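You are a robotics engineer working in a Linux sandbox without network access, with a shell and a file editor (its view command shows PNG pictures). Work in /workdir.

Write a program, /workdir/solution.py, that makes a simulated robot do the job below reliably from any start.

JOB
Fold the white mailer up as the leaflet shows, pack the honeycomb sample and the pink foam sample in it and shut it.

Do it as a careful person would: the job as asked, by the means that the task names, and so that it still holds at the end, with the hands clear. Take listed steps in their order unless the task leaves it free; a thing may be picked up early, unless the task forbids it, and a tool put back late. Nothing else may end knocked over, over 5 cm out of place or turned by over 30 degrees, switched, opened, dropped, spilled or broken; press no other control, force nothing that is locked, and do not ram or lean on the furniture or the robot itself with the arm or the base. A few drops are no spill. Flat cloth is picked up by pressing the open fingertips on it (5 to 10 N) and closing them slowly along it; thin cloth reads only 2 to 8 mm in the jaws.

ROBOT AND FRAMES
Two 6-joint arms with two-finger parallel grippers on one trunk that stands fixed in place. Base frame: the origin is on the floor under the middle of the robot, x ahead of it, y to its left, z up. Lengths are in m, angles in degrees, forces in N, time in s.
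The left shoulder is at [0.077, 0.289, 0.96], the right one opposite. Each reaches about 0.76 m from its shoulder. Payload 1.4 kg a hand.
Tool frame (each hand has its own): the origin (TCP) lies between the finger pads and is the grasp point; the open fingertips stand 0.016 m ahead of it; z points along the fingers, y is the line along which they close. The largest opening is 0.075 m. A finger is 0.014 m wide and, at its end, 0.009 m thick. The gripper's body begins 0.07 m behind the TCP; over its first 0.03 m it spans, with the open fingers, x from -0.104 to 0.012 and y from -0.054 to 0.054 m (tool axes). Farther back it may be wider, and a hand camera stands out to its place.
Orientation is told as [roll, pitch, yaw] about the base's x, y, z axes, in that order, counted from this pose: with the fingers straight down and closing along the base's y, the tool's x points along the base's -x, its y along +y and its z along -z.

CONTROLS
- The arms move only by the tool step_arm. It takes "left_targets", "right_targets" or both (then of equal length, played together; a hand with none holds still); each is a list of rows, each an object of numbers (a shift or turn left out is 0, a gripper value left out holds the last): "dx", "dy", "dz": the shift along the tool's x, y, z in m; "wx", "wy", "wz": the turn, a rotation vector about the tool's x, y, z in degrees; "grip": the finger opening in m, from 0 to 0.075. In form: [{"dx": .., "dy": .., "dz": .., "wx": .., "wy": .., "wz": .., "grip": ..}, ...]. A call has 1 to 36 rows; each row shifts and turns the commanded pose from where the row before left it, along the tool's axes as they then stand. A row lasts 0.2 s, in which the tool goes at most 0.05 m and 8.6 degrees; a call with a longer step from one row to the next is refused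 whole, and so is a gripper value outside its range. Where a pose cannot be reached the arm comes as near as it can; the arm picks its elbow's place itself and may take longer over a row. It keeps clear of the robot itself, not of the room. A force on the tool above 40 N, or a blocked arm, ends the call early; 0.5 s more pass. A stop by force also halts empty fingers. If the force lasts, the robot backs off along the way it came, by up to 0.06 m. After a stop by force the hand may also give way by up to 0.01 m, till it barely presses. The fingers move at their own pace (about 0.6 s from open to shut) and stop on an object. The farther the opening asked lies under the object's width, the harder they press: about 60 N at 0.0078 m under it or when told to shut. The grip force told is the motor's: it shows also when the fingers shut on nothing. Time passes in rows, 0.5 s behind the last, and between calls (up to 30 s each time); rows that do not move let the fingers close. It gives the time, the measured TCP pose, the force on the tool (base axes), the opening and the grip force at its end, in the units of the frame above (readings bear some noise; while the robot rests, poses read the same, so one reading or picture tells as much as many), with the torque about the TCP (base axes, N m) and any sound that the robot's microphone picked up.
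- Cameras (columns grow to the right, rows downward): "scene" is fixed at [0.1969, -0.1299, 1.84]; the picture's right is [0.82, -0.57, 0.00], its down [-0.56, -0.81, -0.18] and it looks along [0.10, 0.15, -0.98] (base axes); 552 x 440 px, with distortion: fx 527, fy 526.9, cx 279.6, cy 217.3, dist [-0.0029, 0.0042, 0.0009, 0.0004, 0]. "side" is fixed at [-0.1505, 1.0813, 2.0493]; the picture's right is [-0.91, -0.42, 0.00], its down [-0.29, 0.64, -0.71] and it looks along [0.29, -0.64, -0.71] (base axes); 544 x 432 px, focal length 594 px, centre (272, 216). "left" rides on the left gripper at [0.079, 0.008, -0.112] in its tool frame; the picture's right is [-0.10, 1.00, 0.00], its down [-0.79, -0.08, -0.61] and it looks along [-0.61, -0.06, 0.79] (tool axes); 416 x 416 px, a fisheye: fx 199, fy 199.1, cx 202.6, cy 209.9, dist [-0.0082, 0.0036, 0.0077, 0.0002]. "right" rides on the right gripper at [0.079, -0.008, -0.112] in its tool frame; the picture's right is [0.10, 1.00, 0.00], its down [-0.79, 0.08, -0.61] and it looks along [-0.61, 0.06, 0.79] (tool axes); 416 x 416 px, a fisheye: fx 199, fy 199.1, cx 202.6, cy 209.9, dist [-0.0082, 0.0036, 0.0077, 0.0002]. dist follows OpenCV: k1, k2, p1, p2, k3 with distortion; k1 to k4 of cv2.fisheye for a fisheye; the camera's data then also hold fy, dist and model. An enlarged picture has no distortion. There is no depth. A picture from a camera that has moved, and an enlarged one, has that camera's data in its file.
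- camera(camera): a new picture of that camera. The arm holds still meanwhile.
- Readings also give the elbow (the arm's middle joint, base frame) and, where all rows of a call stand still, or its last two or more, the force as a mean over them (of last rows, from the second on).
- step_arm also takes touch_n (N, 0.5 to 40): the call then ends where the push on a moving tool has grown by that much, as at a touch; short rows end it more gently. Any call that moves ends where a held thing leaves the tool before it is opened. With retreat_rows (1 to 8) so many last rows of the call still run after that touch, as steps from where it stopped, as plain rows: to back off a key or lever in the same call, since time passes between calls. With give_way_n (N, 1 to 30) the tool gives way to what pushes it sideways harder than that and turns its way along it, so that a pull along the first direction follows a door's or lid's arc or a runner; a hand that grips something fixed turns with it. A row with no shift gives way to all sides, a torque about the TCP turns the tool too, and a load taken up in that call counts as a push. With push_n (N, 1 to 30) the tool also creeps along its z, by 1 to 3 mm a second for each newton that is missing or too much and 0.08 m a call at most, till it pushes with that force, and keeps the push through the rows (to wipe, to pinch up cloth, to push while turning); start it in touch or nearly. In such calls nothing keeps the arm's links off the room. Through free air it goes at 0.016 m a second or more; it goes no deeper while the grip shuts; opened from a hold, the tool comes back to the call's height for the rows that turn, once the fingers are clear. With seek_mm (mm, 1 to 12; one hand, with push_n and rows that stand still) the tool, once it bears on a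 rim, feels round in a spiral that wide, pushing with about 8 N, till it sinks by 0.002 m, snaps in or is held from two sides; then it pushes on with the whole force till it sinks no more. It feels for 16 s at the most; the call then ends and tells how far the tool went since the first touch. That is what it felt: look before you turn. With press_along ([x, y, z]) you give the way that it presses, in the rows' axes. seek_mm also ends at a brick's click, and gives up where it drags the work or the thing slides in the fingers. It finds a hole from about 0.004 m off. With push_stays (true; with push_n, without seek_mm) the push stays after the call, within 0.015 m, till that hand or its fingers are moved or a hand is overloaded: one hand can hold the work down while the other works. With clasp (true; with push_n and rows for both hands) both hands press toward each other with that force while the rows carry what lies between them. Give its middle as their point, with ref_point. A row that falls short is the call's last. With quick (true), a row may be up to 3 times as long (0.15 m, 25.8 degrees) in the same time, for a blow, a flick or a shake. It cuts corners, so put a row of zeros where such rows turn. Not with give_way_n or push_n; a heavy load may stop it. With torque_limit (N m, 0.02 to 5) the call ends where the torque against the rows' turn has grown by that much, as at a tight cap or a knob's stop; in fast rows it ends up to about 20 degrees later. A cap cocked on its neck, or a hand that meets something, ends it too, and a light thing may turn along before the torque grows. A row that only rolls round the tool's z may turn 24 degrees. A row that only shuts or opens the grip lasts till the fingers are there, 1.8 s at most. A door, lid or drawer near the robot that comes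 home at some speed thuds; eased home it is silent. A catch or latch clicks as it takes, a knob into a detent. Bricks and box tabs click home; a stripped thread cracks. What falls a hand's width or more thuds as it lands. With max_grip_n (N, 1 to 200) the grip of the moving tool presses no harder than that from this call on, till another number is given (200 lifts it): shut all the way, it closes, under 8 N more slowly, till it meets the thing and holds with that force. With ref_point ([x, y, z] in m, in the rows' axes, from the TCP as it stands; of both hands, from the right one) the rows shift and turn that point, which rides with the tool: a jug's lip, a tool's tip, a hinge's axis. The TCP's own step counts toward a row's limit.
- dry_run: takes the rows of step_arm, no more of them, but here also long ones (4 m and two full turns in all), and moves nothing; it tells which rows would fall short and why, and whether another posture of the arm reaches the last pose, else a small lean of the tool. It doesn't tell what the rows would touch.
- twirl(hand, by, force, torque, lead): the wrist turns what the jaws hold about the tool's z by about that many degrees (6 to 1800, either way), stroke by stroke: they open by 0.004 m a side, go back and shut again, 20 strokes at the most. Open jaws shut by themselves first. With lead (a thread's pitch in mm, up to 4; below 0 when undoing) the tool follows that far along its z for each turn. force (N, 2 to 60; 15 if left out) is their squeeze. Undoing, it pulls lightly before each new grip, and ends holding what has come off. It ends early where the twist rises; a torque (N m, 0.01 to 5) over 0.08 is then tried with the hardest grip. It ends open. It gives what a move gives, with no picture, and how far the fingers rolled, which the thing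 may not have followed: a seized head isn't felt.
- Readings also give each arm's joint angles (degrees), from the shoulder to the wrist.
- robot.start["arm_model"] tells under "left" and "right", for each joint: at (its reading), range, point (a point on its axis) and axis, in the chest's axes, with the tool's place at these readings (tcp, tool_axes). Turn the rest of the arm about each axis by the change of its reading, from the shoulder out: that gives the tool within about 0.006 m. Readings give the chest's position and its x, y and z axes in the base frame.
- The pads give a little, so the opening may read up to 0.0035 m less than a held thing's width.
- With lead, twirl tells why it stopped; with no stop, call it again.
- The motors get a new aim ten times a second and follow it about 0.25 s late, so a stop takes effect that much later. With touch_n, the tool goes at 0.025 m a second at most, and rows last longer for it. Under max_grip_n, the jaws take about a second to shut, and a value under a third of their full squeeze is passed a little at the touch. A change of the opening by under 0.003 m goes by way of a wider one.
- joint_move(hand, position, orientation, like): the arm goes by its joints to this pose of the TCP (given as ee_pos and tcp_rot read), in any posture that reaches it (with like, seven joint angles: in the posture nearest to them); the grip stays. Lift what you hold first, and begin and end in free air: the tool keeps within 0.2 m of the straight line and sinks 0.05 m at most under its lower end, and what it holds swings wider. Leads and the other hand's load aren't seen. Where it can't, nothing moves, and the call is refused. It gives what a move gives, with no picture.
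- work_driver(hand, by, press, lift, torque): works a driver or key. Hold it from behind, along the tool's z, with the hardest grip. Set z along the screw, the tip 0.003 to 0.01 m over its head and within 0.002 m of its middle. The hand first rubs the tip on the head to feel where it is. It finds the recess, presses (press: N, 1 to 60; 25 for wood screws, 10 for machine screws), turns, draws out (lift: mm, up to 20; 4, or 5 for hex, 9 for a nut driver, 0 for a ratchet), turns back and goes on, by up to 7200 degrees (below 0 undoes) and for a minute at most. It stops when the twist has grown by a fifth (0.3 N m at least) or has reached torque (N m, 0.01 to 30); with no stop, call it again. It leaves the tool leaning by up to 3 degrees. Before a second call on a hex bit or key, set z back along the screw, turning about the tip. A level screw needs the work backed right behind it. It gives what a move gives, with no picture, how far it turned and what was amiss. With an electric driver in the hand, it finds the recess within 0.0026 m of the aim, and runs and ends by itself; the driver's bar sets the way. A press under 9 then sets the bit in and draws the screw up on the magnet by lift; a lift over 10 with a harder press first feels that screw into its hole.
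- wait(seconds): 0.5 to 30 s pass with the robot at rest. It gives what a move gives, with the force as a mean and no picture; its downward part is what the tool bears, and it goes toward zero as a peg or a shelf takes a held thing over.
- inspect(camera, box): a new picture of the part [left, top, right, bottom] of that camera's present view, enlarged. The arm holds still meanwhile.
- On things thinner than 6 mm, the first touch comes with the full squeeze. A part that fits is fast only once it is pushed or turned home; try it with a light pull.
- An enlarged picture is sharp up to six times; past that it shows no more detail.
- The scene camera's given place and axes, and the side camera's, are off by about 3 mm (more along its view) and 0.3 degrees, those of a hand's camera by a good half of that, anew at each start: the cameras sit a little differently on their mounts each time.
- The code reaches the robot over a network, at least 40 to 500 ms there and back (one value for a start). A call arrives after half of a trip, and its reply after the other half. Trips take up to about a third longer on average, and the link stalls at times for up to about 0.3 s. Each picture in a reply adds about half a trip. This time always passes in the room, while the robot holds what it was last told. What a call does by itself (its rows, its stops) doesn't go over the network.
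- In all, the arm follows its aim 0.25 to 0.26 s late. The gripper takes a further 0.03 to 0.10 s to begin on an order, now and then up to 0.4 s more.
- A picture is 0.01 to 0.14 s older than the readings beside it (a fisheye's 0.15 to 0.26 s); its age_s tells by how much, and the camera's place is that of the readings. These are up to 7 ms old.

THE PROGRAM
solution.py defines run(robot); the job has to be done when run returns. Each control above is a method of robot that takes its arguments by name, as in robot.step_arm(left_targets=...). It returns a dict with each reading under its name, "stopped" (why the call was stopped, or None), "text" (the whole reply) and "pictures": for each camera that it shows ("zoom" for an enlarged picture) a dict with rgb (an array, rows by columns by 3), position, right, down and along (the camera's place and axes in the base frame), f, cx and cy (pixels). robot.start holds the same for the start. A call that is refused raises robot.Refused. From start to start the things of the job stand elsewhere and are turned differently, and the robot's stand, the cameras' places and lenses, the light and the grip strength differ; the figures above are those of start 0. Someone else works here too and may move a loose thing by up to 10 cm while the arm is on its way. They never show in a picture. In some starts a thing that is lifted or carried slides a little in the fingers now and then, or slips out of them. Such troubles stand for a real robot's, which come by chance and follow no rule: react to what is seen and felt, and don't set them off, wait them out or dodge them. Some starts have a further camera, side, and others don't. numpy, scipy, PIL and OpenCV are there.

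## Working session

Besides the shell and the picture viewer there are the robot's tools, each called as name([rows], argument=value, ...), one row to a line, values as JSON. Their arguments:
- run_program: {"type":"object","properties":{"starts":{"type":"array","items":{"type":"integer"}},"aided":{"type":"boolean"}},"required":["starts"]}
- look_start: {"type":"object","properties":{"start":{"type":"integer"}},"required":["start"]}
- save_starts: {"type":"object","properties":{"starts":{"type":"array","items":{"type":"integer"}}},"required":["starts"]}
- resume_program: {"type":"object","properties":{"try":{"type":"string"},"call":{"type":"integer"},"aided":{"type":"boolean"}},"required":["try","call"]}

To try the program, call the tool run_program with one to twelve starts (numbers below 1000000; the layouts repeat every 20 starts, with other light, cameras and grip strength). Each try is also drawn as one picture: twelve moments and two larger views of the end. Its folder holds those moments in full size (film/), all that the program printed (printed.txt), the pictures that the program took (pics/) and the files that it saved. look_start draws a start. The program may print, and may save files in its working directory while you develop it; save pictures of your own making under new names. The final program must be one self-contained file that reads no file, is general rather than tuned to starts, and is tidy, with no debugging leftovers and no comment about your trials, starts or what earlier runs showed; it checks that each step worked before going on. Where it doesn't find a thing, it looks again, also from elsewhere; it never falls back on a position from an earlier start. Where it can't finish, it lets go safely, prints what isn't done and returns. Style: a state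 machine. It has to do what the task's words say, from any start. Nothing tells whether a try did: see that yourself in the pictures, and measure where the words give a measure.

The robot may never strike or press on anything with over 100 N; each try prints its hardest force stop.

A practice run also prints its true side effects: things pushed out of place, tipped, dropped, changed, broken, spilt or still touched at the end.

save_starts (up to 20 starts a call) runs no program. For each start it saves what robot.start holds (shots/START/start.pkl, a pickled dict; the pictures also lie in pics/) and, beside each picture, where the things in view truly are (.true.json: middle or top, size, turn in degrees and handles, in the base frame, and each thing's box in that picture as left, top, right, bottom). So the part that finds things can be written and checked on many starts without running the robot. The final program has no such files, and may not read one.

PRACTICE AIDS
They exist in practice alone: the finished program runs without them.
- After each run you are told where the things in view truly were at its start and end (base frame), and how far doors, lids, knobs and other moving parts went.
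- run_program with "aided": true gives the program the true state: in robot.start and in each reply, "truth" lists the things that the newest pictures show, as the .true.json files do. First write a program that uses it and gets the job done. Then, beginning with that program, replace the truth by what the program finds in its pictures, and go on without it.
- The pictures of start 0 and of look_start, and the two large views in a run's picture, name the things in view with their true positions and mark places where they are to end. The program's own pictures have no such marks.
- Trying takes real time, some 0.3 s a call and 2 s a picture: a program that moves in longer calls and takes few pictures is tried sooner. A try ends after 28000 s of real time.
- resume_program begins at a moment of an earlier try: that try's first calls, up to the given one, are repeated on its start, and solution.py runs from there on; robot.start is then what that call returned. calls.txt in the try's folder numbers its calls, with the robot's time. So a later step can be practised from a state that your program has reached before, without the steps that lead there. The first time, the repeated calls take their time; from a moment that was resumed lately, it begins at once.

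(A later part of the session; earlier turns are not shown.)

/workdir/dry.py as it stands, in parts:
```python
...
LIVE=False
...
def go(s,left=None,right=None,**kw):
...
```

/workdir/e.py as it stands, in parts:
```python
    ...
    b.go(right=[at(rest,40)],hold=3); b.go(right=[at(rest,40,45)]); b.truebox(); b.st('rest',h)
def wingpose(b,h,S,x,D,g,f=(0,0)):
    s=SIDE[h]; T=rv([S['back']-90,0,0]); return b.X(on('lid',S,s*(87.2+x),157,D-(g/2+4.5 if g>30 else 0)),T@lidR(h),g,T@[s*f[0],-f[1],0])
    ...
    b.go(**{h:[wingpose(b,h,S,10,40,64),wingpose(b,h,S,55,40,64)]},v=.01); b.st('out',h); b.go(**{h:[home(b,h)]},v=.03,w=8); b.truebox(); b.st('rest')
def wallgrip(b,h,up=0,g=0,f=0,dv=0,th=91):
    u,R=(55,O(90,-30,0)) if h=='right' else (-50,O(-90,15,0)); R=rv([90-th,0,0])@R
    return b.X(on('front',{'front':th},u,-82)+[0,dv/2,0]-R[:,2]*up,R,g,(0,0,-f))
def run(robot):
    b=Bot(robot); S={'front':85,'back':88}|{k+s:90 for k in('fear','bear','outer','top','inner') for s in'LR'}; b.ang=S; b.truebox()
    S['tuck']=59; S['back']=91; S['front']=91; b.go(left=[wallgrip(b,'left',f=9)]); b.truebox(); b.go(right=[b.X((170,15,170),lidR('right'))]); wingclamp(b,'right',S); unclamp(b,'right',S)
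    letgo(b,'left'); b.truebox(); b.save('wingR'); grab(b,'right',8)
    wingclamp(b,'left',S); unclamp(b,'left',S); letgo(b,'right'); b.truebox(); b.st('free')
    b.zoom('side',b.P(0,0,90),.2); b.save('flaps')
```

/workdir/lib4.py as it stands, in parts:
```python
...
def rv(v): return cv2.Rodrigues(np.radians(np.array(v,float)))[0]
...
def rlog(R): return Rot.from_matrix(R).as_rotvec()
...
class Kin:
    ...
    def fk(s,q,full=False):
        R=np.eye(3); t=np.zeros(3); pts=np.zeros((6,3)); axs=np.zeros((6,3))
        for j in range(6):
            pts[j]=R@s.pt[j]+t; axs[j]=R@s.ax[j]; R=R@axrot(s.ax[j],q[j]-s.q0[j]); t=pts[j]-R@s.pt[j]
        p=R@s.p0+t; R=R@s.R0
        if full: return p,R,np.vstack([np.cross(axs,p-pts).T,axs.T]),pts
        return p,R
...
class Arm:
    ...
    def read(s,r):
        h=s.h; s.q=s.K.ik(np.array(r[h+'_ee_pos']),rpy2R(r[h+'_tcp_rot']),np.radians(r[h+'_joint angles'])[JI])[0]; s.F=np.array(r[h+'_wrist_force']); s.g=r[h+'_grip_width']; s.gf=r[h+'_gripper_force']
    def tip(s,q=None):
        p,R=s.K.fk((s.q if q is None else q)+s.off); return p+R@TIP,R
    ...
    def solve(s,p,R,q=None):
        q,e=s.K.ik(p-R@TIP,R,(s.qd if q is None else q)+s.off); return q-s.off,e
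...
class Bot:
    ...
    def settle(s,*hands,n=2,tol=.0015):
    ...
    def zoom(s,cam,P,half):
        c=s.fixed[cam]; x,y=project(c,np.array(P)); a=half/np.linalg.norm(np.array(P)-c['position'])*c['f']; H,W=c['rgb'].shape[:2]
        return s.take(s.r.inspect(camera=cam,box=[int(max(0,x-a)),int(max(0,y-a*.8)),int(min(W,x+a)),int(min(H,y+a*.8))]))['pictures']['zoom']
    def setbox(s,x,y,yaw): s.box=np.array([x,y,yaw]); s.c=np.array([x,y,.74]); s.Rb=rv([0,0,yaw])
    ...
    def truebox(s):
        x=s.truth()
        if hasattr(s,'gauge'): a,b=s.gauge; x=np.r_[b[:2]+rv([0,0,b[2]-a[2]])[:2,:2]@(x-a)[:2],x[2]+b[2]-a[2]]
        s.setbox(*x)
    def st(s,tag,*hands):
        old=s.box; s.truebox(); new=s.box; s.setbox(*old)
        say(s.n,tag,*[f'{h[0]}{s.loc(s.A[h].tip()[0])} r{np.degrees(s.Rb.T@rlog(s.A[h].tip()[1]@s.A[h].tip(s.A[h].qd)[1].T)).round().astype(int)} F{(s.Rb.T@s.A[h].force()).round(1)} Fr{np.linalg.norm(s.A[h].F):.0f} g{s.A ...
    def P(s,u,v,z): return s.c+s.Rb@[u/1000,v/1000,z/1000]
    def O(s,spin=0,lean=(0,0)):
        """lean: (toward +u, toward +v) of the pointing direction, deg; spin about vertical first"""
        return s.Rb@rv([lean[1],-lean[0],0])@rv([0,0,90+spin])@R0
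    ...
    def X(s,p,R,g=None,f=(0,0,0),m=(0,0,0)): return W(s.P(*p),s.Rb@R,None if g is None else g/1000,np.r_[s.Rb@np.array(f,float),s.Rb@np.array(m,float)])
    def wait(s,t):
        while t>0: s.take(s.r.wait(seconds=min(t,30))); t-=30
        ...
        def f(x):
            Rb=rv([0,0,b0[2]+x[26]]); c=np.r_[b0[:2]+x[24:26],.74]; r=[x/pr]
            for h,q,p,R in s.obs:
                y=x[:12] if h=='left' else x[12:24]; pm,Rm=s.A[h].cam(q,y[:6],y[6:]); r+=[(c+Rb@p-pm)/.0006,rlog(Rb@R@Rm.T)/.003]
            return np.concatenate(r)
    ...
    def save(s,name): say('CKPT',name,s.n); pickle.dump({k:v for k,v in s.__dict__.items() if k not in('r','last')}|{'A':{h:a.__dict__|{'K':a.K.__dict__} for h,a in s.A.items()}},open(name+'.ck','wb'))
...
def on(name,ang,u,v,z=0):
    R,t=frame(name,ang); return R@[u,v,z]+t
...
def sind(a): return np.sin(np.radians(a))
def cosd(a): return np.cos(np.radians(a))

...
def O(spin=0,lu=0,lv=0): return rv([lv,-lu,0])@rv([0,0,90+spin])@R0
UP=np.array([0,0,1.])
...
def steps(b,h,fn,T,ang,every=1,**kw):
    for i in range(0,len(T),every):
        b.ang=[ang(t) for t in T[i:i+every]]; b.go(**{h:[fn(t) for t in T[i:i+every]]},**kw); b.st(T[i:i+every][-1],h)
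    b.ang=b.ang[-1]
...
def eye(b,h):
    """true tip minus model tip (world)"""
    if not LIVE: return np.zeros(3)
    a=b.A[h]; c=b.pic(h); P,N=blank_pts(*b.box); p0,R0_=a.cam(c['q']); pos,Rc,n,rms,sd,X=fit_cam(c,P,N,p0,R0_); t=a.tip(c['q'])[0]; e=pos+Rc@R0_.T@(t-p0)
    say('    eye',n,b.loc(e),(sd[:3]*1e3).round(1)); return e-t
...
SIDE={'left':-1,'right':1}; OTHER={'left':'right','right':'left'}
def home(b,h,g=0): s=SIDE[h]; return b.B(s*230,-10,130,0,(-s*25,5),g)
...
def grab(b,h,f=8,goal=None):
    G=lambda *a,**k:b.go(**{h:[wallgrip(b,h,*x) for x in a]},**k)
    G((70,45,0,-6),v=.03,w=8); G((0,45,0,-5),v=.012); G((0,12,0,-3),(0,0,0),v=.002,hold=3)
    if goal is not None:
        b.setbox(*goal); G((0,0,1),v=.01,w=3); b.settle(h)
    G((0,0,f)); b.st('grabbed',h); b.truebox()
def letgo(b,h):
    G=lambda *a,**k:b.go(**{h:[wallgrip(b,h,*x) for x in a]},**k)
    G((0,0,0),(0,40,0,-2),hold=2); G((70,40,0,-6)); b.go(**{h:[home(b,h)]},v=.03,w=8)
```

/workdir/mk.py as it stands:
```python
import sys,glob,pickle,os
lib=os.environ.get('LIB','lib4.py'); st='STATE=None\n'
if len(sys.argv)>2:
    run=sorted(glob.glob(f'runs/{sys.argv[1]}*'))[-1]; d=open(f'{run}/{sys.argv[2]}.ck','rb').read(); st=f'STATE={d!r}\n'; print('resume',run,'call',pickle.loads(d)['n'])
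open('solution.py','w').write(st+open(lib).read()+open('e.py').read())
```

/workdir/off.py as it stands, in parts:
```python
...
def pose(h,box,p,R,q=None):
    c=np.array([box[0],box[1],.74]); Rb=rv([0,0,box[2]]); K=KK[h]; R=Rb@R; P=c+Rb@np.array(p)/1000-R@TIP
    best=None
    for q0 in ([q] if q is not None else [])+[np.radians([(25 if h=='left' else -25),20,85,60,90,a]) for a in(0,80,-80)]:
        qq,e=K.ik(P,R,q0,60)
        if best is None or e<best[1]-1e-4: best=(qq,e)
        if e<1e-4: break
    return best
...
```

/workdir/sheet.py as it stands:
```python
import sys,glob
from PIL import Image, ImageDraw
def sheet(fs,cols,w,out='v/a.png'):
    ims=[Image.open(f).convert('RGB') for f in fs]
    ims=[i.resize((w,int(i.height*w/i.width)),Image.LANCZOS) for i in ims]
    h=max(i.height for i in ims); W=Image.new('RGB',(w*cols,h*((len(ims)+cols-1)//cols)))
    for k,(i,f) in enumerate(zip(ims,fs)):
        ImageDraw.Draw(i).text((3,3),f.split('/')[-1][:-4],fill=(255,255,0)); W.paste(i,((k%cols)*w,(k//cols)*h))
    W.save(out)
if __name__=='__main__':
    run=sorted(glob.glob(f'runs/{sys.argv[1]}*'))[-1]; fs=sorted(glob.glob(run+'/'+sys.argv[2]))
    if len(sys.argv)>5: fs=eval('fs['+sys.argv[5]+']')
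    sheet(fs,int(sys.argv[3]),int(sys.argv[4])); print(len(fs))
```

```bash
cd /workdir
python - <<'E'
s=open('e.py').read()
a=s.index('def wingpose'); c=s.index('def wallgrip')
s=s[:a]+'''WR={'left':O(90,55,0),'right':O(90,-78,0)}
def wingpose(b,h,S,x,D,g,f=(0,0),yaw=0):
    s=SIDE[h]; T=rv([S['back']-90,0,0]); R=T@rv([0,0,-s*yaw])@WR[h]; y=R[:,1]*np.sign(R[1,1])
    return b.X(on('lid',S,s*(87.2+x),163,D)+y*(g/2+4.5),R,g,T@[s*f[0],-f[1],0])
def wingclamp(b,h,S):
    k='wing'+h[0].upper(); A=lambda t:S|{k:t}; b.ang=S; P=lambda *a:wingpose(b,h,S,*a); g=64
    b.go(**{h:[P(85,0,g),P(85,-35,g,(0,0),8),P(26,-35,g,(0,0),8)]},v=.03,w=8); b.settle(h); b.st('behind',h)
    path={0:(26,-10,g,(0,.5),8),14:(26,0,g,(0,2.5),8),30:(26,9,g,(0,2.5),8),58:(21,20,g,(-1,1.5),6),80:(12,29,g,(-1.5,.5),3),100:(1,32,g,(-2,0)),120:(-12,30,g,(-2,-.7)),125:(-14,28,38,(-2,-.5)),145:(-28,26,38,(-1.5,0)),165:(-28,12,14,(-1,0))}
    steps(b,h,lambda t:P(*path[t]),list(path),A,1,v=.005); S[k]=165
    b.wait(10); b.st('held',h); b.ang=[A(t) for t in(140,110,90,90)]
    b.go(**{h:[P(-26,28,32),P(-6,28,32),P(14,28,32),P(40,28,32)]},v=.004); S[k]=90; b.ang=S; b.st('out',h)
    b.go(**{h:[P(70,28,32),home(b,h)]},v=.03,w=8); b.truebox(); b.st('rest')
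'''+s[c:]
s=s.replace("th=91):","th=90):").replace("(-50,O(-90,15,0))","(-50,O(-90,28,0))")
s=s[:s.index('def run')]+'''def run(robot):
    b=Bot(robot); S={'front':90,'back':87,'tuck':59}|{k+s:90 for k in('fear','bear','outer','top','inner') for s in'LR'}; b.ang=S; b.truebox()
    b.go(left=[b.X(np.array([-50,-55,32]),rv([5,0,0])@O(-90,15),40)],hold=3); grab(b,'left',9); b.go(right=[b.X((170,15,170),WR['right'])]); wingclamp(b,'right',S)
    letgo(b,'left'); b.truebox(); b.save('wingR'); grab(b,'right',9)
    wingclamp(b,'left',S); letgo(b,'right'); b.truebox(); b.st('free')
    b.zoom('side',b.P(0,0,90),.2); b.save('flaps')
'''
open('e.py','w').write(s)
E
python dry.py 053 tuck | cut -c1-200;  python mk.py 053 tuck
```

```text
335 {'r': '91..91 -22..-22 23..23 -29..-29'} r.shank/wingR=-1@0 
335 {'r': '94..94 -24..-24 23..23 -29..-29'} r.shank/wingR=-1@0 
335 {'r': '97..97 -26..-26 23..23 -28..-28'} r.shank/wingR=2@0 
335 {'l': '90..90 49..49 36..36 85..85'} l.shank/wingL=-1@0 
335 {'l': '94..94 48..48 36..36 85..85'} l.shank/wingL=-1@0 
335 {'l': '96..96 47..47 36..36 84..84'} l.shank/wingL=0@0 
resume runs/053_start19 call 271
```

resume_program(try="053_start19", call=271, aided=true)

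```text
start 19: the program ran to its end; ended at 819 s after 50 calls; force stops 0; side effects: none; picture: runs/056_start19/film.png
truly, at the start (base frame, m): white mailer middle [0.319, 0.122, 0.741], turned -91.0 degrees; honeycomb sample middle [0.42, -0.144, 0.749], turned 72.0 degrees; white mailer inside top [0.323, 0.122, 0.743], turned -91.0 degrees; pink foam sample middle [0.605, -0.082, 0.748], turned 38.0 degrees; white mailer front wall middle [0.238, 0.123, 0.741], turned to -0.0 degrees (shut 90.0, open 0.0); white mailer back wall middle [0.4, 0.121, 0.741], turned to -0.0 degrees (shut 90.0, open 0.0); white mailer left outer wall middle [0.32, 0.25, 0.741], turned to -0.0 degrees (shut 90.0, open 0.0); white mailer left front ear middle [0.241, 0.24, 0.741], turned to -0.0 degrees (shut 90.0, open 0.0); white mailer right outer wall middle [0.318, -0.006, 0.741], turned to -0.0 degrees (shut 90.0, open 0.0); white mailer left back ear middle [0.4, 0.238, 0.741], turned to 0.0 degrees (shut 90.0, open 0.0); white mailer right front ear middle [0.238, 0.005, 0.741], turned to -0.0 degrees (shut 90.0, open 0.0); white mailer left wall top middle [0.321, 0.283, 0.741], turned to -0.0 degrees (shut 90.0, open 0.0); white mailer right back ear middle [0.397, 0.004, 0.741], turned to 0.0 degrees (shut 90.0, open 0.0); white mailer right wall top middle [0.317, -0.039, 0.741], turned to -0.0 degrees (shut 90.0, open 0.0); white mailer lid middle [0.48, 0.12, 0.741], turned to -0.0 degrees (shut 90.0, open 0.0); white mailer left inner wall middle [0.321, 0.315, 0.741], turned to -0.0 degrees (shut 90.0, open 0.0)
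truly, at the end (base frame, m): white mailer middle [0.407, 0.093, 0.741], turned -72.0 degrees; honeycomb sample middle [0.42, -0.144, 0.749], turned 72.0 degrees; white mailer inside top [0.411, 0.094, 0.743], turned -72.0 degrees; pink foam sample middle [0.605, -0.082, 0.748], turned 38.0 degrees; white mailer right lid wing middle [0.466, 0.011, 0.851], turned to 65.5 degrees (shut 90.0, open 0.0); white mailer right wall top middle [0.436, 0.003, 0.801], turned to 77.2 degrees (shut 90.0, open 0.0); white mailer right outer wall middle [0.437, -0.001, 0.771], turned to 89.7 degrees (shut 90.0, open 0.0); white mailer right inner wall middle [0.435, 0.006, 0.773], turned to 101.9 degrees (shut 90.0, open 0.0); white mailer right back ear middle [0.463, 0.011, 0.769], turned to 89.5 degrees (shut 90.0, open 0.0); white mailer left lid wing middle [0.418, 0.21, 0.851], turned to 12.3 degrees (shut 90.0, open 0.0); white mailer tuck flap middle [0.436, 0.102, 0.916], turned to 52.4 degrees (shut 90.0, open 0.0); white mailer lid middle [0.455, 0.109, 0.85], turned to -0.7 degrees (shut 90.0, open 0.0); white mailer left wall top middle [0.378, 0.184, 0.801], turned to 80.5 degrees (shut 90.0, open 0.0); white mailer left outer wall middle [0.377, 0.187, 0.771], turned to 89.6 degrees (shut 90.0, open 0.0); white mailer left inner wall middle [0.379, 0.18, 0.773], turned to 98.7 degrees (shut 90.0, open 0.0); white mailer front wall middle [0.358, 0.078, 0.771], turned to 91.2 degrees (shut 90.0, open 0.0)
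truly, parts that move: white mailer front wall turns from 90 (shut) to 0 (open) degrees: -0 at the start, -0 to 91.3 on the way, 91.2 at the end; white mailer back wall turns from 90 (shut) to 0 (open) degrees: -0 at the start, -0 to 91.3 on the way, 90.7 at the end; white mailer left outer wall turns from 90 (shut) to 0 (open) degrees: -0 at the start, -0 to 89.6 on the way, 89.6 at the end; white mailer left front ear turns from 90 (shut) to 0 (open) degrees: -0 at the start, -0 to 89.5 on the way, 89.5 at the end; white mailer right outer wall turns from 90 (shut) to 0 (open) degrees: -0 at the start, -0 to 89.7 on the way, 89.7 at the end; white mailer left back ear turns from 90 (shut) to 0 (open) degrees: 0 at the start, 0 to 89.5 on the way, 89.5 at the end; white mailer right front ear turns from 90 (shut) to 0 (open) degrees: -0 at the start, -0 to 89.5 on the way, 89.5 at the end; white mailer left wall top turns from 90 (shut) to 0 (open) degrees: -0 at the start, -0 to 80.5 on the way, 80.5 at the end
```

```bash
cd /workdir; ./lg 'fear|bear|outer|top|inner'; python sheet.py 056 'pics/*zoom.png' 3 520
```

```text
278 grabbed l[-53.8 -51.6 28.7] F[-0.8 0.2 9.7] Fr9 g2.5/55 front=90 back=85 tuck=67 | box [3.6 0.8] 0.1 
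281 behind r[118.9 128.9 108.3] F[-0. 0.2 -0.2] Fr6 g63.7/0 front=90 back=85 tuck=67 | box [0.1 -0.3] -0.0 
282 0 r[120.8 102.5 100.2] F[0.1 0.9 -0.7] Fr5 g63.6/0 front=90 back=85 tuck=67 wingR=4 | box [0. -0.3] -0.0 
283 14 r[120.1 89.1 100. ] F[0.4 2.1 -1.3] Fr6 g63.6/0 front=90 back=89 tuck=67 wingR=9 | box [0.2 -0.8] -0.4 
284 30 r[120.6 81.6 100.5] F[0.5 2.2 -1.1] Fr5 g63.5/0 front=90 back=90 tuck=67 wingR=13 | box [0.8 -2.1] -1.0 
285 58 r[119.2 79.9 102.2] F[2.5 2.4 -0.2] Fr6 g63.5/0 front=90 back=90 tuck=67 wingR=14 | box [0.7 -2.4] -1.2 
286 80 r[117. 79.1 101.8] F[5.3 2.1 0.6] Fr5 g63.2/0 front=90 back=90 tuck=67 wingR=15 | box [0.7 -2.1] -1.0 
287 100 r[108.7 82.8 104.1] F[6.3 2.5 -0.8] Fr8 g63.2/0 front=91 back=90 tuck=67 wingR=20 | box [-3.2 -0.1] 0.7 1
288 120 r[84.5 73.2 103.3] F[2.7 1.5 -1.3] Fr7 g63.7/0 front=91 back=90 tuck=67 wingR=89 | box [-5.3 1.3] 1.7 
289 125 r[81.4 64.3 105. ] F[3.6 1. -0.2] Fr7 g37.8/0 front=91 back=90 lid=2 tuck=67 wingR=91 | box [-6.2 2.5] 2.3 
290 145 r[76.1 64.1 103.3] F[6.1 0.7 -0.5] Fr8 g37.8/0 front=91 back=90 lid=2 tuck=67 wingR=110 | box [-6.6 2.9] 2.5 
291 165 r[73.4 61.2 104.2] F[5. 0.4 0.2] Fr9 g14.3/0 front=91 back=90 lid=2 tuck=67 wingR=114 | box [-8.2 4.6] 3.3 
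292 held r[72.7 61.8 104.4] F[5. 0.2 0.3] Fr6 g14.3/0 front=91 back=90 tuck=67 wingR=114 | box [-8.6 4.6] 3.3 
293 out r[127.6 47.2 106.3] F[-0.1 0.1 0.1] Fr2 g32.9/0 front=91 back=90 tuck=67 wingR=68 | box [-8.1 3.4] 2.6 
294 rest front=91 back=89 lid=2 tuck=63 wingR=68 | box [0. 0.] 0.0 
CKPT wingR 297
301 grabbed r[59.2 -53.3 28.9] F[0.5 -0. 9.4] Fr10 g2.4/55 front=91 back=89 tuck=61 wingR=68 | box [-1. -2.3] 0.1 
304 behind l[-119.2 129.5 110.5] F[-0.3 -0.2 -0.2] Fr2 g63.5/0 front=91 back=89 tuck=61 wingR=68 | box [0.1 -0.2] 0.1 
305 0 l[-117.2 100.7 105.8] F[0.7 1.4 -0.7] Fr5 g63.5/0 front=91 back=89 wingL=5 tuck=61 wingR=68 | box [0. -0.3] 0.1 
306 14 l[-117.1 86.4 105.2] F[0.1 1.8 -0.5] Fr5 g63.4/0 front=91 back=90 wingL=12 tuck=61 wingR=68 | box [-1. -2.1] 1.2 
307 30 l[-117.9 78.8 105.5] F[-0.2 1.7 -0.4] Fr5 g63.4/0 front=91 back=90 wingL=16 tuck=61 wingR=68 | box [-1.7 -4. ] 2.2 1
308 58 l[-113.8 72.9 106.4] F[-1.6 1.9 -0.4] Fr6 g63.4/0 front=91 back=90 wingL=20 tuck=61 wingR=68 | box [-2. -5.1] 2.7 1
309 80 l[-110.1 73.2 107.6] F[-4.7 2.1 0. ] Fr4 g63.4/0 front=91 back=90 wingL=21 tuck=61 wingR=68 | box [-1.9 -4.7] 2.5 1
310 100 l[-101.8 77. 108.8] F[-6.4 2.7 -0.5] Fr5 g63.3/0 front=91 back=90 lid=2 wingL=23 tuck=61 wingR=68 | box [1.5 -3.5] 1.4 
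311 120 l[-91.7 81.1 109.1] F[-7.7 2.7 0.4] Fr12 g63.3/0 front=91 back=90 wingL=24 tuck=61 wingR=68 | box [4.7 -3.5] 1.0 
312 125 l[-79.3 68.2 110.5] F[-2.8 3.7 -0.8] Fr10 g37.9/0 front=91 back=90 wingL=27 tuck=61 wingR=67 | box [4.3 -5.4] 1.9 
313 145 l[-75.8 70.5 110.3] F[-9.1 1.7 2.1] Fr12 g38.2/0 front=91 back=90 wingL=29 tuck=61 wingR=67 | box [5.4 -4.3] 1.1 
314 165 l[-65.4 65. 110. ] F[-2.9 2.5 0. ] Fr3 g13.6/0 front=91 back=90 wingL=20 tuck=54 wingR=67 | box [6. -4.2] 1.1 
315 held l[-64.7 64.6 110.6] F[-2.7 2.2 0. ] Fr2 g13.7/0 front=91 back=90 wingL=19 tuck=54 wingR=67 | box [6. -4.4] 1.1 
 ! 316 ['the right forearm leant on something, up to 6 N']
316 out l[-126.3 50. 113.5] F[0.7 0.7 -0.6] Fr4 g31.5/0 front=91 back=90 wingL=12 tuck=54 wingR=67 | box [4.1 -8.1] 3.1 
317 rest front=91 back=91 wingL=12 tuck=53 wingR=67 | box [0. 0.] 0.0 
320 free front=91 back=91 wingL=12 tuck=52 wingR=66 | box [0. 0.] 0.0 
CKPT flaps 321
1
```

```bash
cd /workdir; cat >> lib4.py <<'E'

def ride(b,h):
    """box rides with hand h from now on: returns updater"""
    p0,Ra=b.A[h].tip(); x0=b.box.copy()
    def up():
        p,R=b.A[h].tip(); a=np.degrees(rlog(R@Ra.T)[2]); c=p+rv([0,0,a])@(np.r_[x0[:2],.74]-p0); b.setbox(c[0],c[1],x0[2]+a)
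    return up
def track(b,h,fn,T,ang,up=None,cap=6,tol=.004,gain=.6,extra=None,**kw):
    a=b.A[h]; x=np.zeros(3) if extra is None else extra
    for t in T:
        b.ang=ang(t)
        for it in range(4):
            if up and LIVE: up()
            p,R,g,f=fn(t); F=f[:3]+x; F*=min(1,cap/(np.linalg.norm(F)+1e-9)); x=F-f[:3]
            b.go(**{h:[(p,R,g,np.r_[F,f[3:]])]},**kw); b.st(t,h); e=p-a.tip()[0]
            _,Rq,J,_=a.K.fk(a.q,True); Jv=J[:3]+np.cross(J[3:].T,Rq@TIP).T; x=x+gain*np.linalg.solve(Jv/KP@Jv.T+np.eye(3)*.001,e)
            if np.linalg.norm(e)<tol or not LIVE: break
    return x
E
python - <<'E'
s=open('e.py').read()
a=s.index('def wingclamp'); c=s.index('def wallgrip')
s=s[:a]+'''def wingclamp(b,h,S):
    k='wing'+h[0].upper(); A=lambda t:S|{k:t}; b.ang=S; P=lambda *a:wingpose(b,h,S,*a); g=64; up=ride(b,OTHER[h])
    b.go(**{h:[P(85,0,g),P(85,-35,g,(0,0),4),P(35,-35,g,(0,0),4)]},v=.03,w=8); b.settle(h); b.st('behind',h)
    path={0:(35,-10,g,(0,.5),4),14:(35,2,g,(0,2),4),30:(35,13,g,(0,2.5),4),48:(32,23,g,(-.5,2.2),4),65:(24,31,g,(-1,1.2),3),85:(12,35,g,(-1.5,.5),2),100:(0,35,g,(-2,0)),115:(-12,32,g,(-2,-.7)),125:(-18,28,42,(-2,-.5)),145:(-28,24,36,(-1.5,0))}
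    track(b,h,lambda t:P(*path[t]),list(path),A,up,v=.005); S[k]=165; b.ang=S
    b.go(**{h:[P(-28,13,14,(-1,0))]},v=.003); b.wait(10); b.st('held',h); b.ang=[A(t) for t in(140,110,90,90)]
    b.go(**{h:[P(-26,28,32),P(-6,28,32),P(14,28,32),P(40,28,32)]},v=.004); S[k]=90; b.ang=S; b.st('out',h)
    b.go(**{h:[P(70,28,32),home(b,h)]},v=.03,w=8); b.truebox(); b.st('rest')
'''+s[c:]
open('e.py','w').write(s)
E
python dry.py 053 tuck | cut -c1-200;  python mk.py 053 tuck
```

```text
384 {'r': '85..85 -10..-10 18..18 -37..-37'} r.shank/wingR=0@0 
384 {'r': '89..89 -13..-13 18..18 -37..-37'} r.shank/wingR=1@0 
384 {'l': '82..82 59..59 37..37 77..77'} l.shank/wingL=-1@0 
384 {'l': '86..86 58..58 37..37 77..77'} l.shank/wingL=0@0 
384 {'l': '90..90 56..56 37..37 76..76'} l.shank/wingL=2@0 
384 {'l': '100..100 47..47 36..36 82..82'} l.shank/wingL=2@0 
384 {'l': '101..101 45..45 36..36 85..85'} l.shank/wingL=2@0 
resume runs/053_start19 call 271
```

resume_program(try="053_start19", call=271, aided=true)

```text
start 19: the program ran to its end; ended at 853 s after 75 calls; force stops 0; side effects: none; picture: runs/057_start19/film.png
truly, at the start (base frame, m): white mailer middle [0.319, 0.122, 0.741], turned -91.0 degrees; honeycomb sample middle [0.42, -0.144, 0.749], turned 72.0 degrees; white mailer inside top [0.323, 0.122, 0.743], turned -91.0 degrees; pink foam sample middle [0.605, -0.082, 0.748], turned 38.0 degrees; white mailer front wall middle [0.238, 0.123, 0.741], turned to -0.0 degrees (shut 90.0, open 0.0); white mailer back wall middle [0.4, 0.121, 0.741], turned to -0.0 degrees (shut 90.0, open 0.0); white mailer left outer wall middle [0.32, 0.25, 0.741], turned to -0.0 degrees (shut 90.0, open 0.0); white mailer left front ear middle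 [0.241, 0.24, 0.741], turned to -0.0 degrees (shut 90.0, open 0.0); white mailer right outer wall middle [0.318, -0.006, 0.741], turned to -0.0 degrees (shut 90.0, open 0.0); white mailer left back ear middle [0.4, 0.238, 0.741], turned to 0.0 degrees (shut 90.0, open 0.0); white mailer right front ear middle [0.238, 0.005, 0.741], turned to -0.0 degrees (shut 90.0, open 0.0); white mailer left wall top middle [0.321, 0.283, 0.741], turned to -0.0 degrees (shut 90.0, open 0.0); white mailer right back ear middle [0.397, 0.004, 0.741], turned to 0.0 degrees (shut 90.0, open 0.0); white mailer right wall top middle [0.317, -0.039, 0.741], turned to -0.0 degrees (shut 90.0, open 0.0); white mailer lid middle [0.48, 0.12, 0.741], turned to -0.0 degrees (shut 90.0, open 0.0); white mailer left inner wall middle [0.321, 0.315, 0.741], turned to -0.0 degrees (shut 90.0, open 0.0)
truly, at the end (base frame, m): white mailer middle [0.405, 0.133, 0.741], turned -83.0 degrees; honeycomb sample middle [0.42, -0.144, 0.749], turned 72.0 degrees; white mailer inside top [0.409, 0.133, 0.743], turned -83.0 degrees; pink foam sample middle [0.605, -0.082, 0.748], turned 38.0 degrees; white mailer right lid wing middle [0.458, 0.053, 0.852], turned to 94.9 degrees (shut 90.0, open 0.0); white mailer right wall top middle [0.417, 0.038, 0.801], turned to 76.8 degrees (shut 90.0, open 0.0); white mailer left lid wing middle [0.438, 0.222, 0.852], turned to 94.4 degrees (shut 90.0, open 0.0); white mailer left wall top middle [0.394, 0.227, 0.801], turned to 80.2 degrees (shut 90.0, open 0.0); white mailer right outer wall middle [0.417, 0.035, 0.771], turned to 89.7 degrees (shut 90.0, open 0.0); white mailer left outer wall middle [0.394, 0.23, 0.771], turned to 89.6 degrees (shut 90.0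, open 0.0); white mailer right inner wall middle [0.416, 0.042, 0.773], turned to 102.3 degrees (shut 90.0, open 0.0); white mailer left front ear middle [0.366, 0.224, 0.769], turned to 89.5 degrees (shut 90.0, open 0.0); white mailer left inner wall middle [0.395, 0.223, 0.773], turned to 99.0 degrees (shut 90.0, open 0.0); white mailer right back ear middle [0.449, 0.042, 0.772], turned to 89.4 degrees (shut 90.0, open 0.0); white mailer left back ear middle [0.426, 0.231, 0.772], turned to 89.4 degrees (shut 90.0, open 0.0); white mailer tuck flap middle [0.453, 0.138, 0.914], turned to 60.8 degrees (shut 90.0, open 0.0)
truly, parts that move: white mailer front wall turns from 90 (shut) to 0 (open) degrees: -0 at the start, -0 to 91.3 on the way, 91.1 at the end; white mailer back wall turns from 90 (shut) to 0 (open) degrees: -0 at the start, -0 to 90 on the way, 83.5 at the end; white mailer left outer wall turns from 90 (shut) to 0 (open) degrees: -0 at the start, -0 to 89.6 on the way, 89.6 at the end; white mailer left front ear turns from 90 (shut) to 0 (open) degrees: -0 at the start, -0 to 89.5 on the way, 89.5 at the end; white mailer right outer wall turns from 90 (shut) to 0 (open) degrees: -0 at the start, -0 to 89.7 on the way, 89.7 at the end; white mailer left back ear turns from 90 (shut) to 0 (open) degrees: 0 at the start, 0 to 89.6 on the way, 89.4 at the end; white mailer right front ear turns from 90 (shut) to 0 (open) degrees: -0 at the start, -0 to 89.5 on the way, 89.5 at the end; white mailer left wall top turns from 90 (shut) to 0 (open) degrees: -0 at the start, -0 to 80.2 on the way, 80.2 at the end
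```

```bash
cd /workdir; ./lg 'fear|bear|outer|top|inner'
```

```text
278 grabbed l[-53.3 -51.1 29.4] F[-0.7 0.2 9.7] Fr10 g2.5/55 front=90 back=86 tuck=65 | box [4.7 1.3] 0.3 
282 behind r[125.7 127.3 105.4] F[0.2 -0.2 -0.5] Fr2 g63.6/0 front=90 back=86 tuck=65 | box [0.1 -0.3] 0.0 
283 0 r[125.9 100.9 102.1] F[0.5 -0. -0.3] Fr6 g63.6/0 front=90 back=86 tuck=65 wingR=3 | box [-0.2 -0.3] 0.0 
284 0 r[124.6 103.1 106.3] F[-0. 0.4 -0.4] Fr5 g63.6/0 front=90 back=86 tuck=65 | box [-0.2 -0.3] -0.0 
285 0 r[124.5 103. 107.2] F[-0.1 0.4 -0.5] Fr3 g63.6/0 front=90 back=86 tuck=65 | box [-0.2 -0.3] -0.0 
286 14 r[124.6 90.1 107.6] F[-0.2 1.9 -0.6] Fr6 g63.7/0 front=90 back=88 tuck=65 wingR=7 | box [0.2 -0.9] -0.5 
287 30 r[125.2 78.9 108.4] F[0.1 2.3 -0.4] Fr7 g63.4/0 front=90 back=90 tuck=65 wingR=12 | box [1. -2.6] -1.3 
288 48 r[124.1 74.2 109.9] F[1.1 2.3 -1. ] Fr7 g63.4/0 front=91 back=90 tuck=65 wingR=19 | box [1. -2.7] -1.5 1
289 48 r[122.5 73.1 110.3] F[0.6 2.6 -1.9] Fr8 g63.4/0 front=91 back=90 tuck=65 wingR=23 | box [0.9 -1.8] -1.2 1
290 65 r[116.3 65. 109.6] F[2. 1.8 -1.1] Fr8 g63.4/0 front=91 back=90 tuck=65 wingR=41 | box [0.8 -1.3] -1.0 1
291 65 r[114.9 64.4 109.8] F[1.8 2. -1.6] Fr7 g63.4/0 front=91 back=90 tuck=65 wingR=44 | box [0.6 -1.3] -0.9 1
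292 85 r[100.7 58.2 111.7] F[1.8 1.4 -1.6] Fr5 g63.3/0 front=91 back=90 tuck=65 wingR=71 | box [0. -0.7] -0.3 1
293 100 r[86.1 60.5 121.1] F[2.3 0.8 -1.7] Fr4 g63.3/0 front=91 back=90 tuck=65 wingR=91 | box [-1.2 0.9] 0.8 1
294 100 r[85.7 59. 120.5] F[2.4 0.7 0.2] Fr4 g63.9/0 front=91 back=90 tuck=65 wingR=94 | box [-0.8 -0.2] 0.3 1
295 100 r[85.9 58.3 119.9] F[2.8 0.1 -0.1] Fr5 g63.9/0 front=91 back=90 tuck=65 wingR=94 | box [-0.5 -0.6] 0.2 1
296 100 r[86. 58.4 119.6] F[2.9 -0. 0.7] Fr5 g63.9/0 front=91 back=90 tuck=65 wingR=94 | box [-0.4 -0.5] 0.2 1
297 115 r[77. 62.9 118. ] F[3.8 -0.8 1.3] Fr6 g63.9/0 front=91 back=90 tuck=65 wingR=117 | box [-0.9 0.3] 0.6 
298 115 r[75. 62.6 117.9] F[3.4 -0.7 1.6] Fr5 g63.9/0 front=91 back=90 tuck=65 wingR=122 | box [-0.8 0. ] 0.3 
299 115 r[73.3 61.4 115.2] F[3.1 -1.1 1.1] Fr6 g63.9/0 front=91 back=90 tuck=65 wingR=125 | box [-0.6 -0.1] 0.2 
300 125 r[67.3 52.6 105.9] F[2. -0.5 0.7] Fr5 g41.9/0 front=91 back=90 tuck=65 wingR=130 | box [-0.7 0.2] 0.3 
301 125 r[67.5 52.7 106.2] F[1.5 -0.3 0.1] Fr4 g41.8/0 front=91 back=90 tuck=65 wingR=130 | box [-0.7 0.2] 0.3 
302 125 r[67.5 53. 106.4] F[1.1 -0.3 -0.6] Fr5 g41.9/1 front=91 back=90 tuck=65 wingR=130 | box [-0.7 0.3] 0.3 
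303 125 r[67.7 53.1 106.6] F[0.5 -0.1 -1.1] Fr4 g41.8/1 front=91 back=90 tuck=65 wingR=129 | box [-0.7 0.3] 0.3 
304 145 r[59.3 53.2 112.2] F[1.1 -0.4 -1.4] Fr4 g35.6/1 front=91 back=90 tuck=67 wingR=138 | box [-0.7 2.3] 0.4 
 ! 305 ['the left forearm leant on something, up to 5 N', 'stopped in row 3 (right hand): the held thing left the tool; ']
305 STOP l[-56.9 -51.4 30.3] F[-1.4 -0.2 12.4] Fr1 g2.3/55 r[60.7 59.3 111.7] F[0.9 0.7 -0.7] Fr1 g16.7/0 front=91 back=90 tuck=65 wingR=155 | box [-0.5 2.4] 0.3 
 jm left None 752.2
 jm right None 753.5
307 again l[-57.9 -52.3 29.3] F[-1.2 -0.1 10.8] Fr8 g2.3/55 r[60.6 60.6 110.8] F[0.6 0.9 -1.1] Fr4 g12.4/7 front=91 back=90 tuck=64 wingR=162 | box [-0.7 2.4] 0.0 
309 held r[58.6 61.7 111.2] F[-0.1 1.2 -0.6] Fr2 g14.2/4 front=91 back=90 tuck=62 wingR=161 | box [-0.8 2.7] -0.1 
 ! 310 ['the left forearm leant on something, up to 6 N']
310 out r[127.2 48.6 106.6] F[-0. -0.3 -0.5] Fr3 g31.7/0 front=90 back=90 tuck=62 wingR=96 | box [0.7 -2.7] -1.8 
311 rest front=90 back=82 tuck=62 wingR=96 | box [0. 0.] 0.0 
CKPT wingR 314
318 grabbed r[57.8 -54.3 28.2] F[0.3 -0.2 9.1] Fr8 g2.4/55 front=91 back=82 tuck=61 wingR=96 | box [-2.1 -3.4] 0.3 
321 behind l[-124. 130.1 112.3] F[0.4 -0.1 -0.4] Fr5 g64.6/0 front=91 back=82 tuck=61 wingR=96 | box [0. 0.] 0.0 
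322 0 l[-124.7 102.5 104. ] F[-0.1 0.2 0. ] Fr6 g64.6/0 front=91 back=86 wingL=5 tuck=61 wingR=96 | box [-0. -0.1] 0.1 
323 0 l[-125.2 102.2 105.4] F[-0.1 0.2 -0.6] Fr5 g64.6/0 front=91 back=86 tuck=61 wingR=96 | box [-0.1 -0.1] 0.1 
324 0 l[-125.5 102.7 106.5] F[-0.1 0.3 -1.1] Fr4 g64.6/0 front=91 back=86 tuck=61 wingR=96 | box [-0.1 -0.1] 0.1 
325 14 l[-124.4 88.6 109.1] F[-0. 1.5 -1.4] Fr6 g64.6/0 front=91 back=88 wingL=7 tuck=61 wingR=96 | box [-0.3 -0.9] 0.3 1
326 30 l[-125.7 79.4 109.6] F[-0.6 1.8 -1.3] Fr7 g64.4/0 front=91 back=89 wingL=11 tuck=61 wingR=95 | box [-1.4 -2.7] 1.5 1
327 48 l[-123.7 73.7 110.6] F[-1.2 2.1 -1.5] Fr7 g64.3/0 front=91 back=89 wingL=19 tuck=61 wingR=95 | box [-1.8 -3.2] 1.5 1
328 65 l[-115.9 65.7 110.8] F[-2.4 1.6 -1.5] Fr7 g64.3/0 front=91 back=89 wingL=43 tuck=61 wingR=95 | box [-1.4 -2.2] 1.1 1
329 65 l[-115.8 64.9 110.9] F[-2.8 2. -1.8] Fr7 g64.3/0 front=91 back=89 wingL=45 tuck=61 wingR=95 | box [-1.6 -2.3] 1.2 1
330 85 l[-100.8 58.6 111.1] F[-2.5 1.5 -2.3] Fr8 g64.4/0 front=91 back=89 wingL=76 tuck=61 wingR=95 | box [-1.3 -1.5] 0.7 1
331 100 l[-86.8 60.2 115.4] F[-2.7 1.5 -2.1] Fr3 g64.3/0 front=91 back=89 wingL=99 tuck=61 wingR=95 | box [0.5 1.1] -0.8 1
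332 115 l[-71.7 63.9 119.6] F[-1.5 0.7 -1.4] Fr3 g64.3/0 front=91 back=89 wingL=124 tuck=61 wingR=95 | box [1.1 3.1] -1.3 
333 115 l[-72.4 62.2 120.7] F[-2. -0.3 -0.1] Fr3 g64.3/0 front=91 back=89 wingL=123 tuck=61 wingR=95 | box [0.6 2.5] -0.8 
334 115 l[-72.1 61.8 120. ] F[-1.5 -0.2 0.6] Fr4 g64.3/0 front=91 back=89 wingL=123 tuck=61 wingR=95 | box [0.6 2.4] -0.8 
335 115 l[-72.7 61.2 118.1] F[-1.6 -1. 1.3] Fr4 g64.4/0 front=91 back=89 wingL=122 tuck=61 wingR=95 | box [0.6 2.1] -0.5 
336 125 l[-67.2 53.2 112.2] F[-1.2 -0.1 1.4] Fr4 g42.6/0 front=91 back=89 wingL=125 tuck=61 wingR=95 | box [0.7 3.6] -0.7 
337 145 l[-57.8 51.6 111.4] F[-0.8 -0.5 1.4] Fr4 g35.8/1 front=91 back=89 wingL=136 tuck=61 wingR=95 | box [0.6 3.6] -0.6 
338 145 l[-57.7 52.5 111.5] F[-0.4 -0.4 1.1] Fr4 g35.9/0 front=91 back=89 wingL=136 tuck=61 wingR=95 | box [0.6 3.7] -0.6 
340 held l[-57.2 53.9 112. ] F[-0.2 0.3 0.4] Fr3 g14.5/1 front=91 back=89 wingL=161 tuck=61 wingR=95 | box [0.9 2.3] -0.6 
341 out l[-127.3 49.9 113.1] F[-0.3 -0.4 0.4] Fr4 g32.9/0 front=91 back=89 wingL=94 tuck=61 wingR=95 | box [0.9 0.6] -0.3 
342 rest front=91 back=84 wingL=94 tuck=61 wingR=95 | box [0. 0.] 0.0 
345 free front=91 back=84 wingL=94 tuck=61 wingR=95 | box [0. 0.] 0.0 
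CKPT flaps 346
```

```bash
cd /workdir; cp e.py e_flaps.py
cat > e.py <<'E'
def roof(b,h,S,la,t,rf=32,rl=28,tilt=None,g=None,lift=0,f=0):
    A=S|{'lid':la,'tuck':t}; pf=on('tuck',A,0,209.9+rf,-1.4); pr=on('lid',A,0,209.9-rl,-1.4); d=pr-pf
    a=np.degrees(np.arctan2(d[2],d[1])) if tilt is None else tilt; y=np.array([0,cosd(a),sind(a)]); R=O(SIDE[h]*90,0,a)
    if g is None: g=np.linalg.norm(d); c=(pf+pr)/2
    elif la<30: c=pf+y*(g/2+6)
    else: c=pr-y*g/2
    return b.X(c+UP*lift,R,g,(0,0,-f))
def run(robot):
    b=Bot(robot); h='left'; S={'front':91,'back':87,'wingL':94,'wingR':94}|{k+s:90 for k in('fear','bear','outer','top','inner') for s in'LR'}; b.truebox()
    K={0:(0,61,dict(tilt=-15,g=64,f=.5)),1:(3,75,dict(tilt=-15,g=64,f=2)),2:(7,87,dict(tilt=-15,g=64,f=3.5)),3:(12,95,dict(tilt=-15,g=64,f=4)),4:(19,93,dict(tilt=-15,g=56,f=3.5)),
       5:(27,90,dict(f=3)),6:(35,90,dict(f=2.5)),7:(43,97,dict(f=2.5)),8:(49,114,dict(f=2.5)),9:(56,114,dict(f=2.5)),10:(63,112,dict(f=2.5)),
       11:(66,105,dict(tilt=15,g=48,f=3.5)),12:(72,100,dict(tilt=0,g=70,f=4)),13:(80,95,dict(tilt=0,g=70,f=5)),14:(88,90,dict(tilt=0,g=70,f=6)),15:(94,90,dict(tilt=0,g=70,f=8))}
    F=lambda i,**k:roof(b,h,S,K[i][0],K[i][1],**(K[i][2]|k)); A=lambda i:S|{'lid':K[i][0],'tuck':K[i][1]}; b.ang=A(0)
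    b.go(left=[b.X((-130,0,215),O(-60,0,-5)),F(0,lift=45,f=0),F(0,lift=8,f=0)],v=.03,w=8); b.settle(h); b.st('above',h)
    x=track(b,h,F,range(9),A,cap=7,tol=.005,v=.005); b.zoom('side',b.P(0,0,70),.17); b.save('roof')
    x=track(b,h,F,range(9,16),A,cap=11,tol=.005,v=.004,extra=x); b.zoom('side',b.P(0,0,70),.17); b.wait(12); b.st('held',h)
    b.go(left=[F(14,f=0,lift=3),F(14,f=0,lift=40)],v=.005); b.st('rest',h); b.go(left=[home(b,h)],v=.03,w=8); b.wait(20); b.st('later'); b.zoom('side',b.P(0,0,70),.17); b.zoom('scene',b.P(0,0,70),.17); b.save('shut')
E
ALL=1 python dry.py 057 flaps | cut -c1-200;  python mk.py 057 flaps
```

```text
   ! ik short left 165.4 [ 23.  55.  24.  83.  83. -59.]
   ! ik short left 102.6 [ 24.  71.   1.  88.  83. -59.]
14 {'l': '1..77 82..88 83..89 -59..-41'}  
   ! ik short left 149.1 [ 24.  61.  24.  86.  83. -59.]
384 {'l': '24..24 86..86 83..83 -59..-59'}  
   ! ik short left 151.3 [ 24.  61.  24.  88.  83. -59.]
384 {'l': '24..24 88..88 83..83 -59..-59'}  
   ! ik short left 139.2 [ 25.  60.  29.  88.  83. -58.]
384 {'l': '29..29 88..88 83..83 -58..-58'}  
   ! ik short left 60.1 [ 25.  60.  33.  88.  83. -58.]
384 {'l': '33..33 88..88 83..83 -58..-58'}  
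   ! ik short left 16.0 [ 26.  54.  48.  88.  83. -57.]
384 {'l': '48..48 88..88 83..83 -57..-57'} l.shank/tuck=0@0 
384 {'l': '57..57 87..87 81..81 -56..-56'}  
384 {'l': '74..74 73..73 85..85 -53..-53'}  
384 {'l': '93..93 55..55 92..92 -48..-48'}  
384 {'l': '110..110 35..35 103..103 -44..-44'}  
384 {'l': '118..118 25..25 109..109 -43..-43'}  
384 {'l': '125..125 16..16 114..114 -42..-42'}  
384 {'l': '113..113 34..34 101..101 -43..-43'}  
384 {'l': '101..101 50..50 90..90 -46..-46'}  
384 {'l': '103..103 48..48 90..90 -45..-45'}  
384 {'l': '104..104 46..46 90..90 -45..-45'}  
384 {'l': '105..105 44..44 90..90 -45..-45'}  
17 {'l': '100..104 46..54 90..90 -45..-45'}  
17 {'l': '102..102 57..57 65..65 -16..-16'}  
resume runs/057_start19 call 346
```

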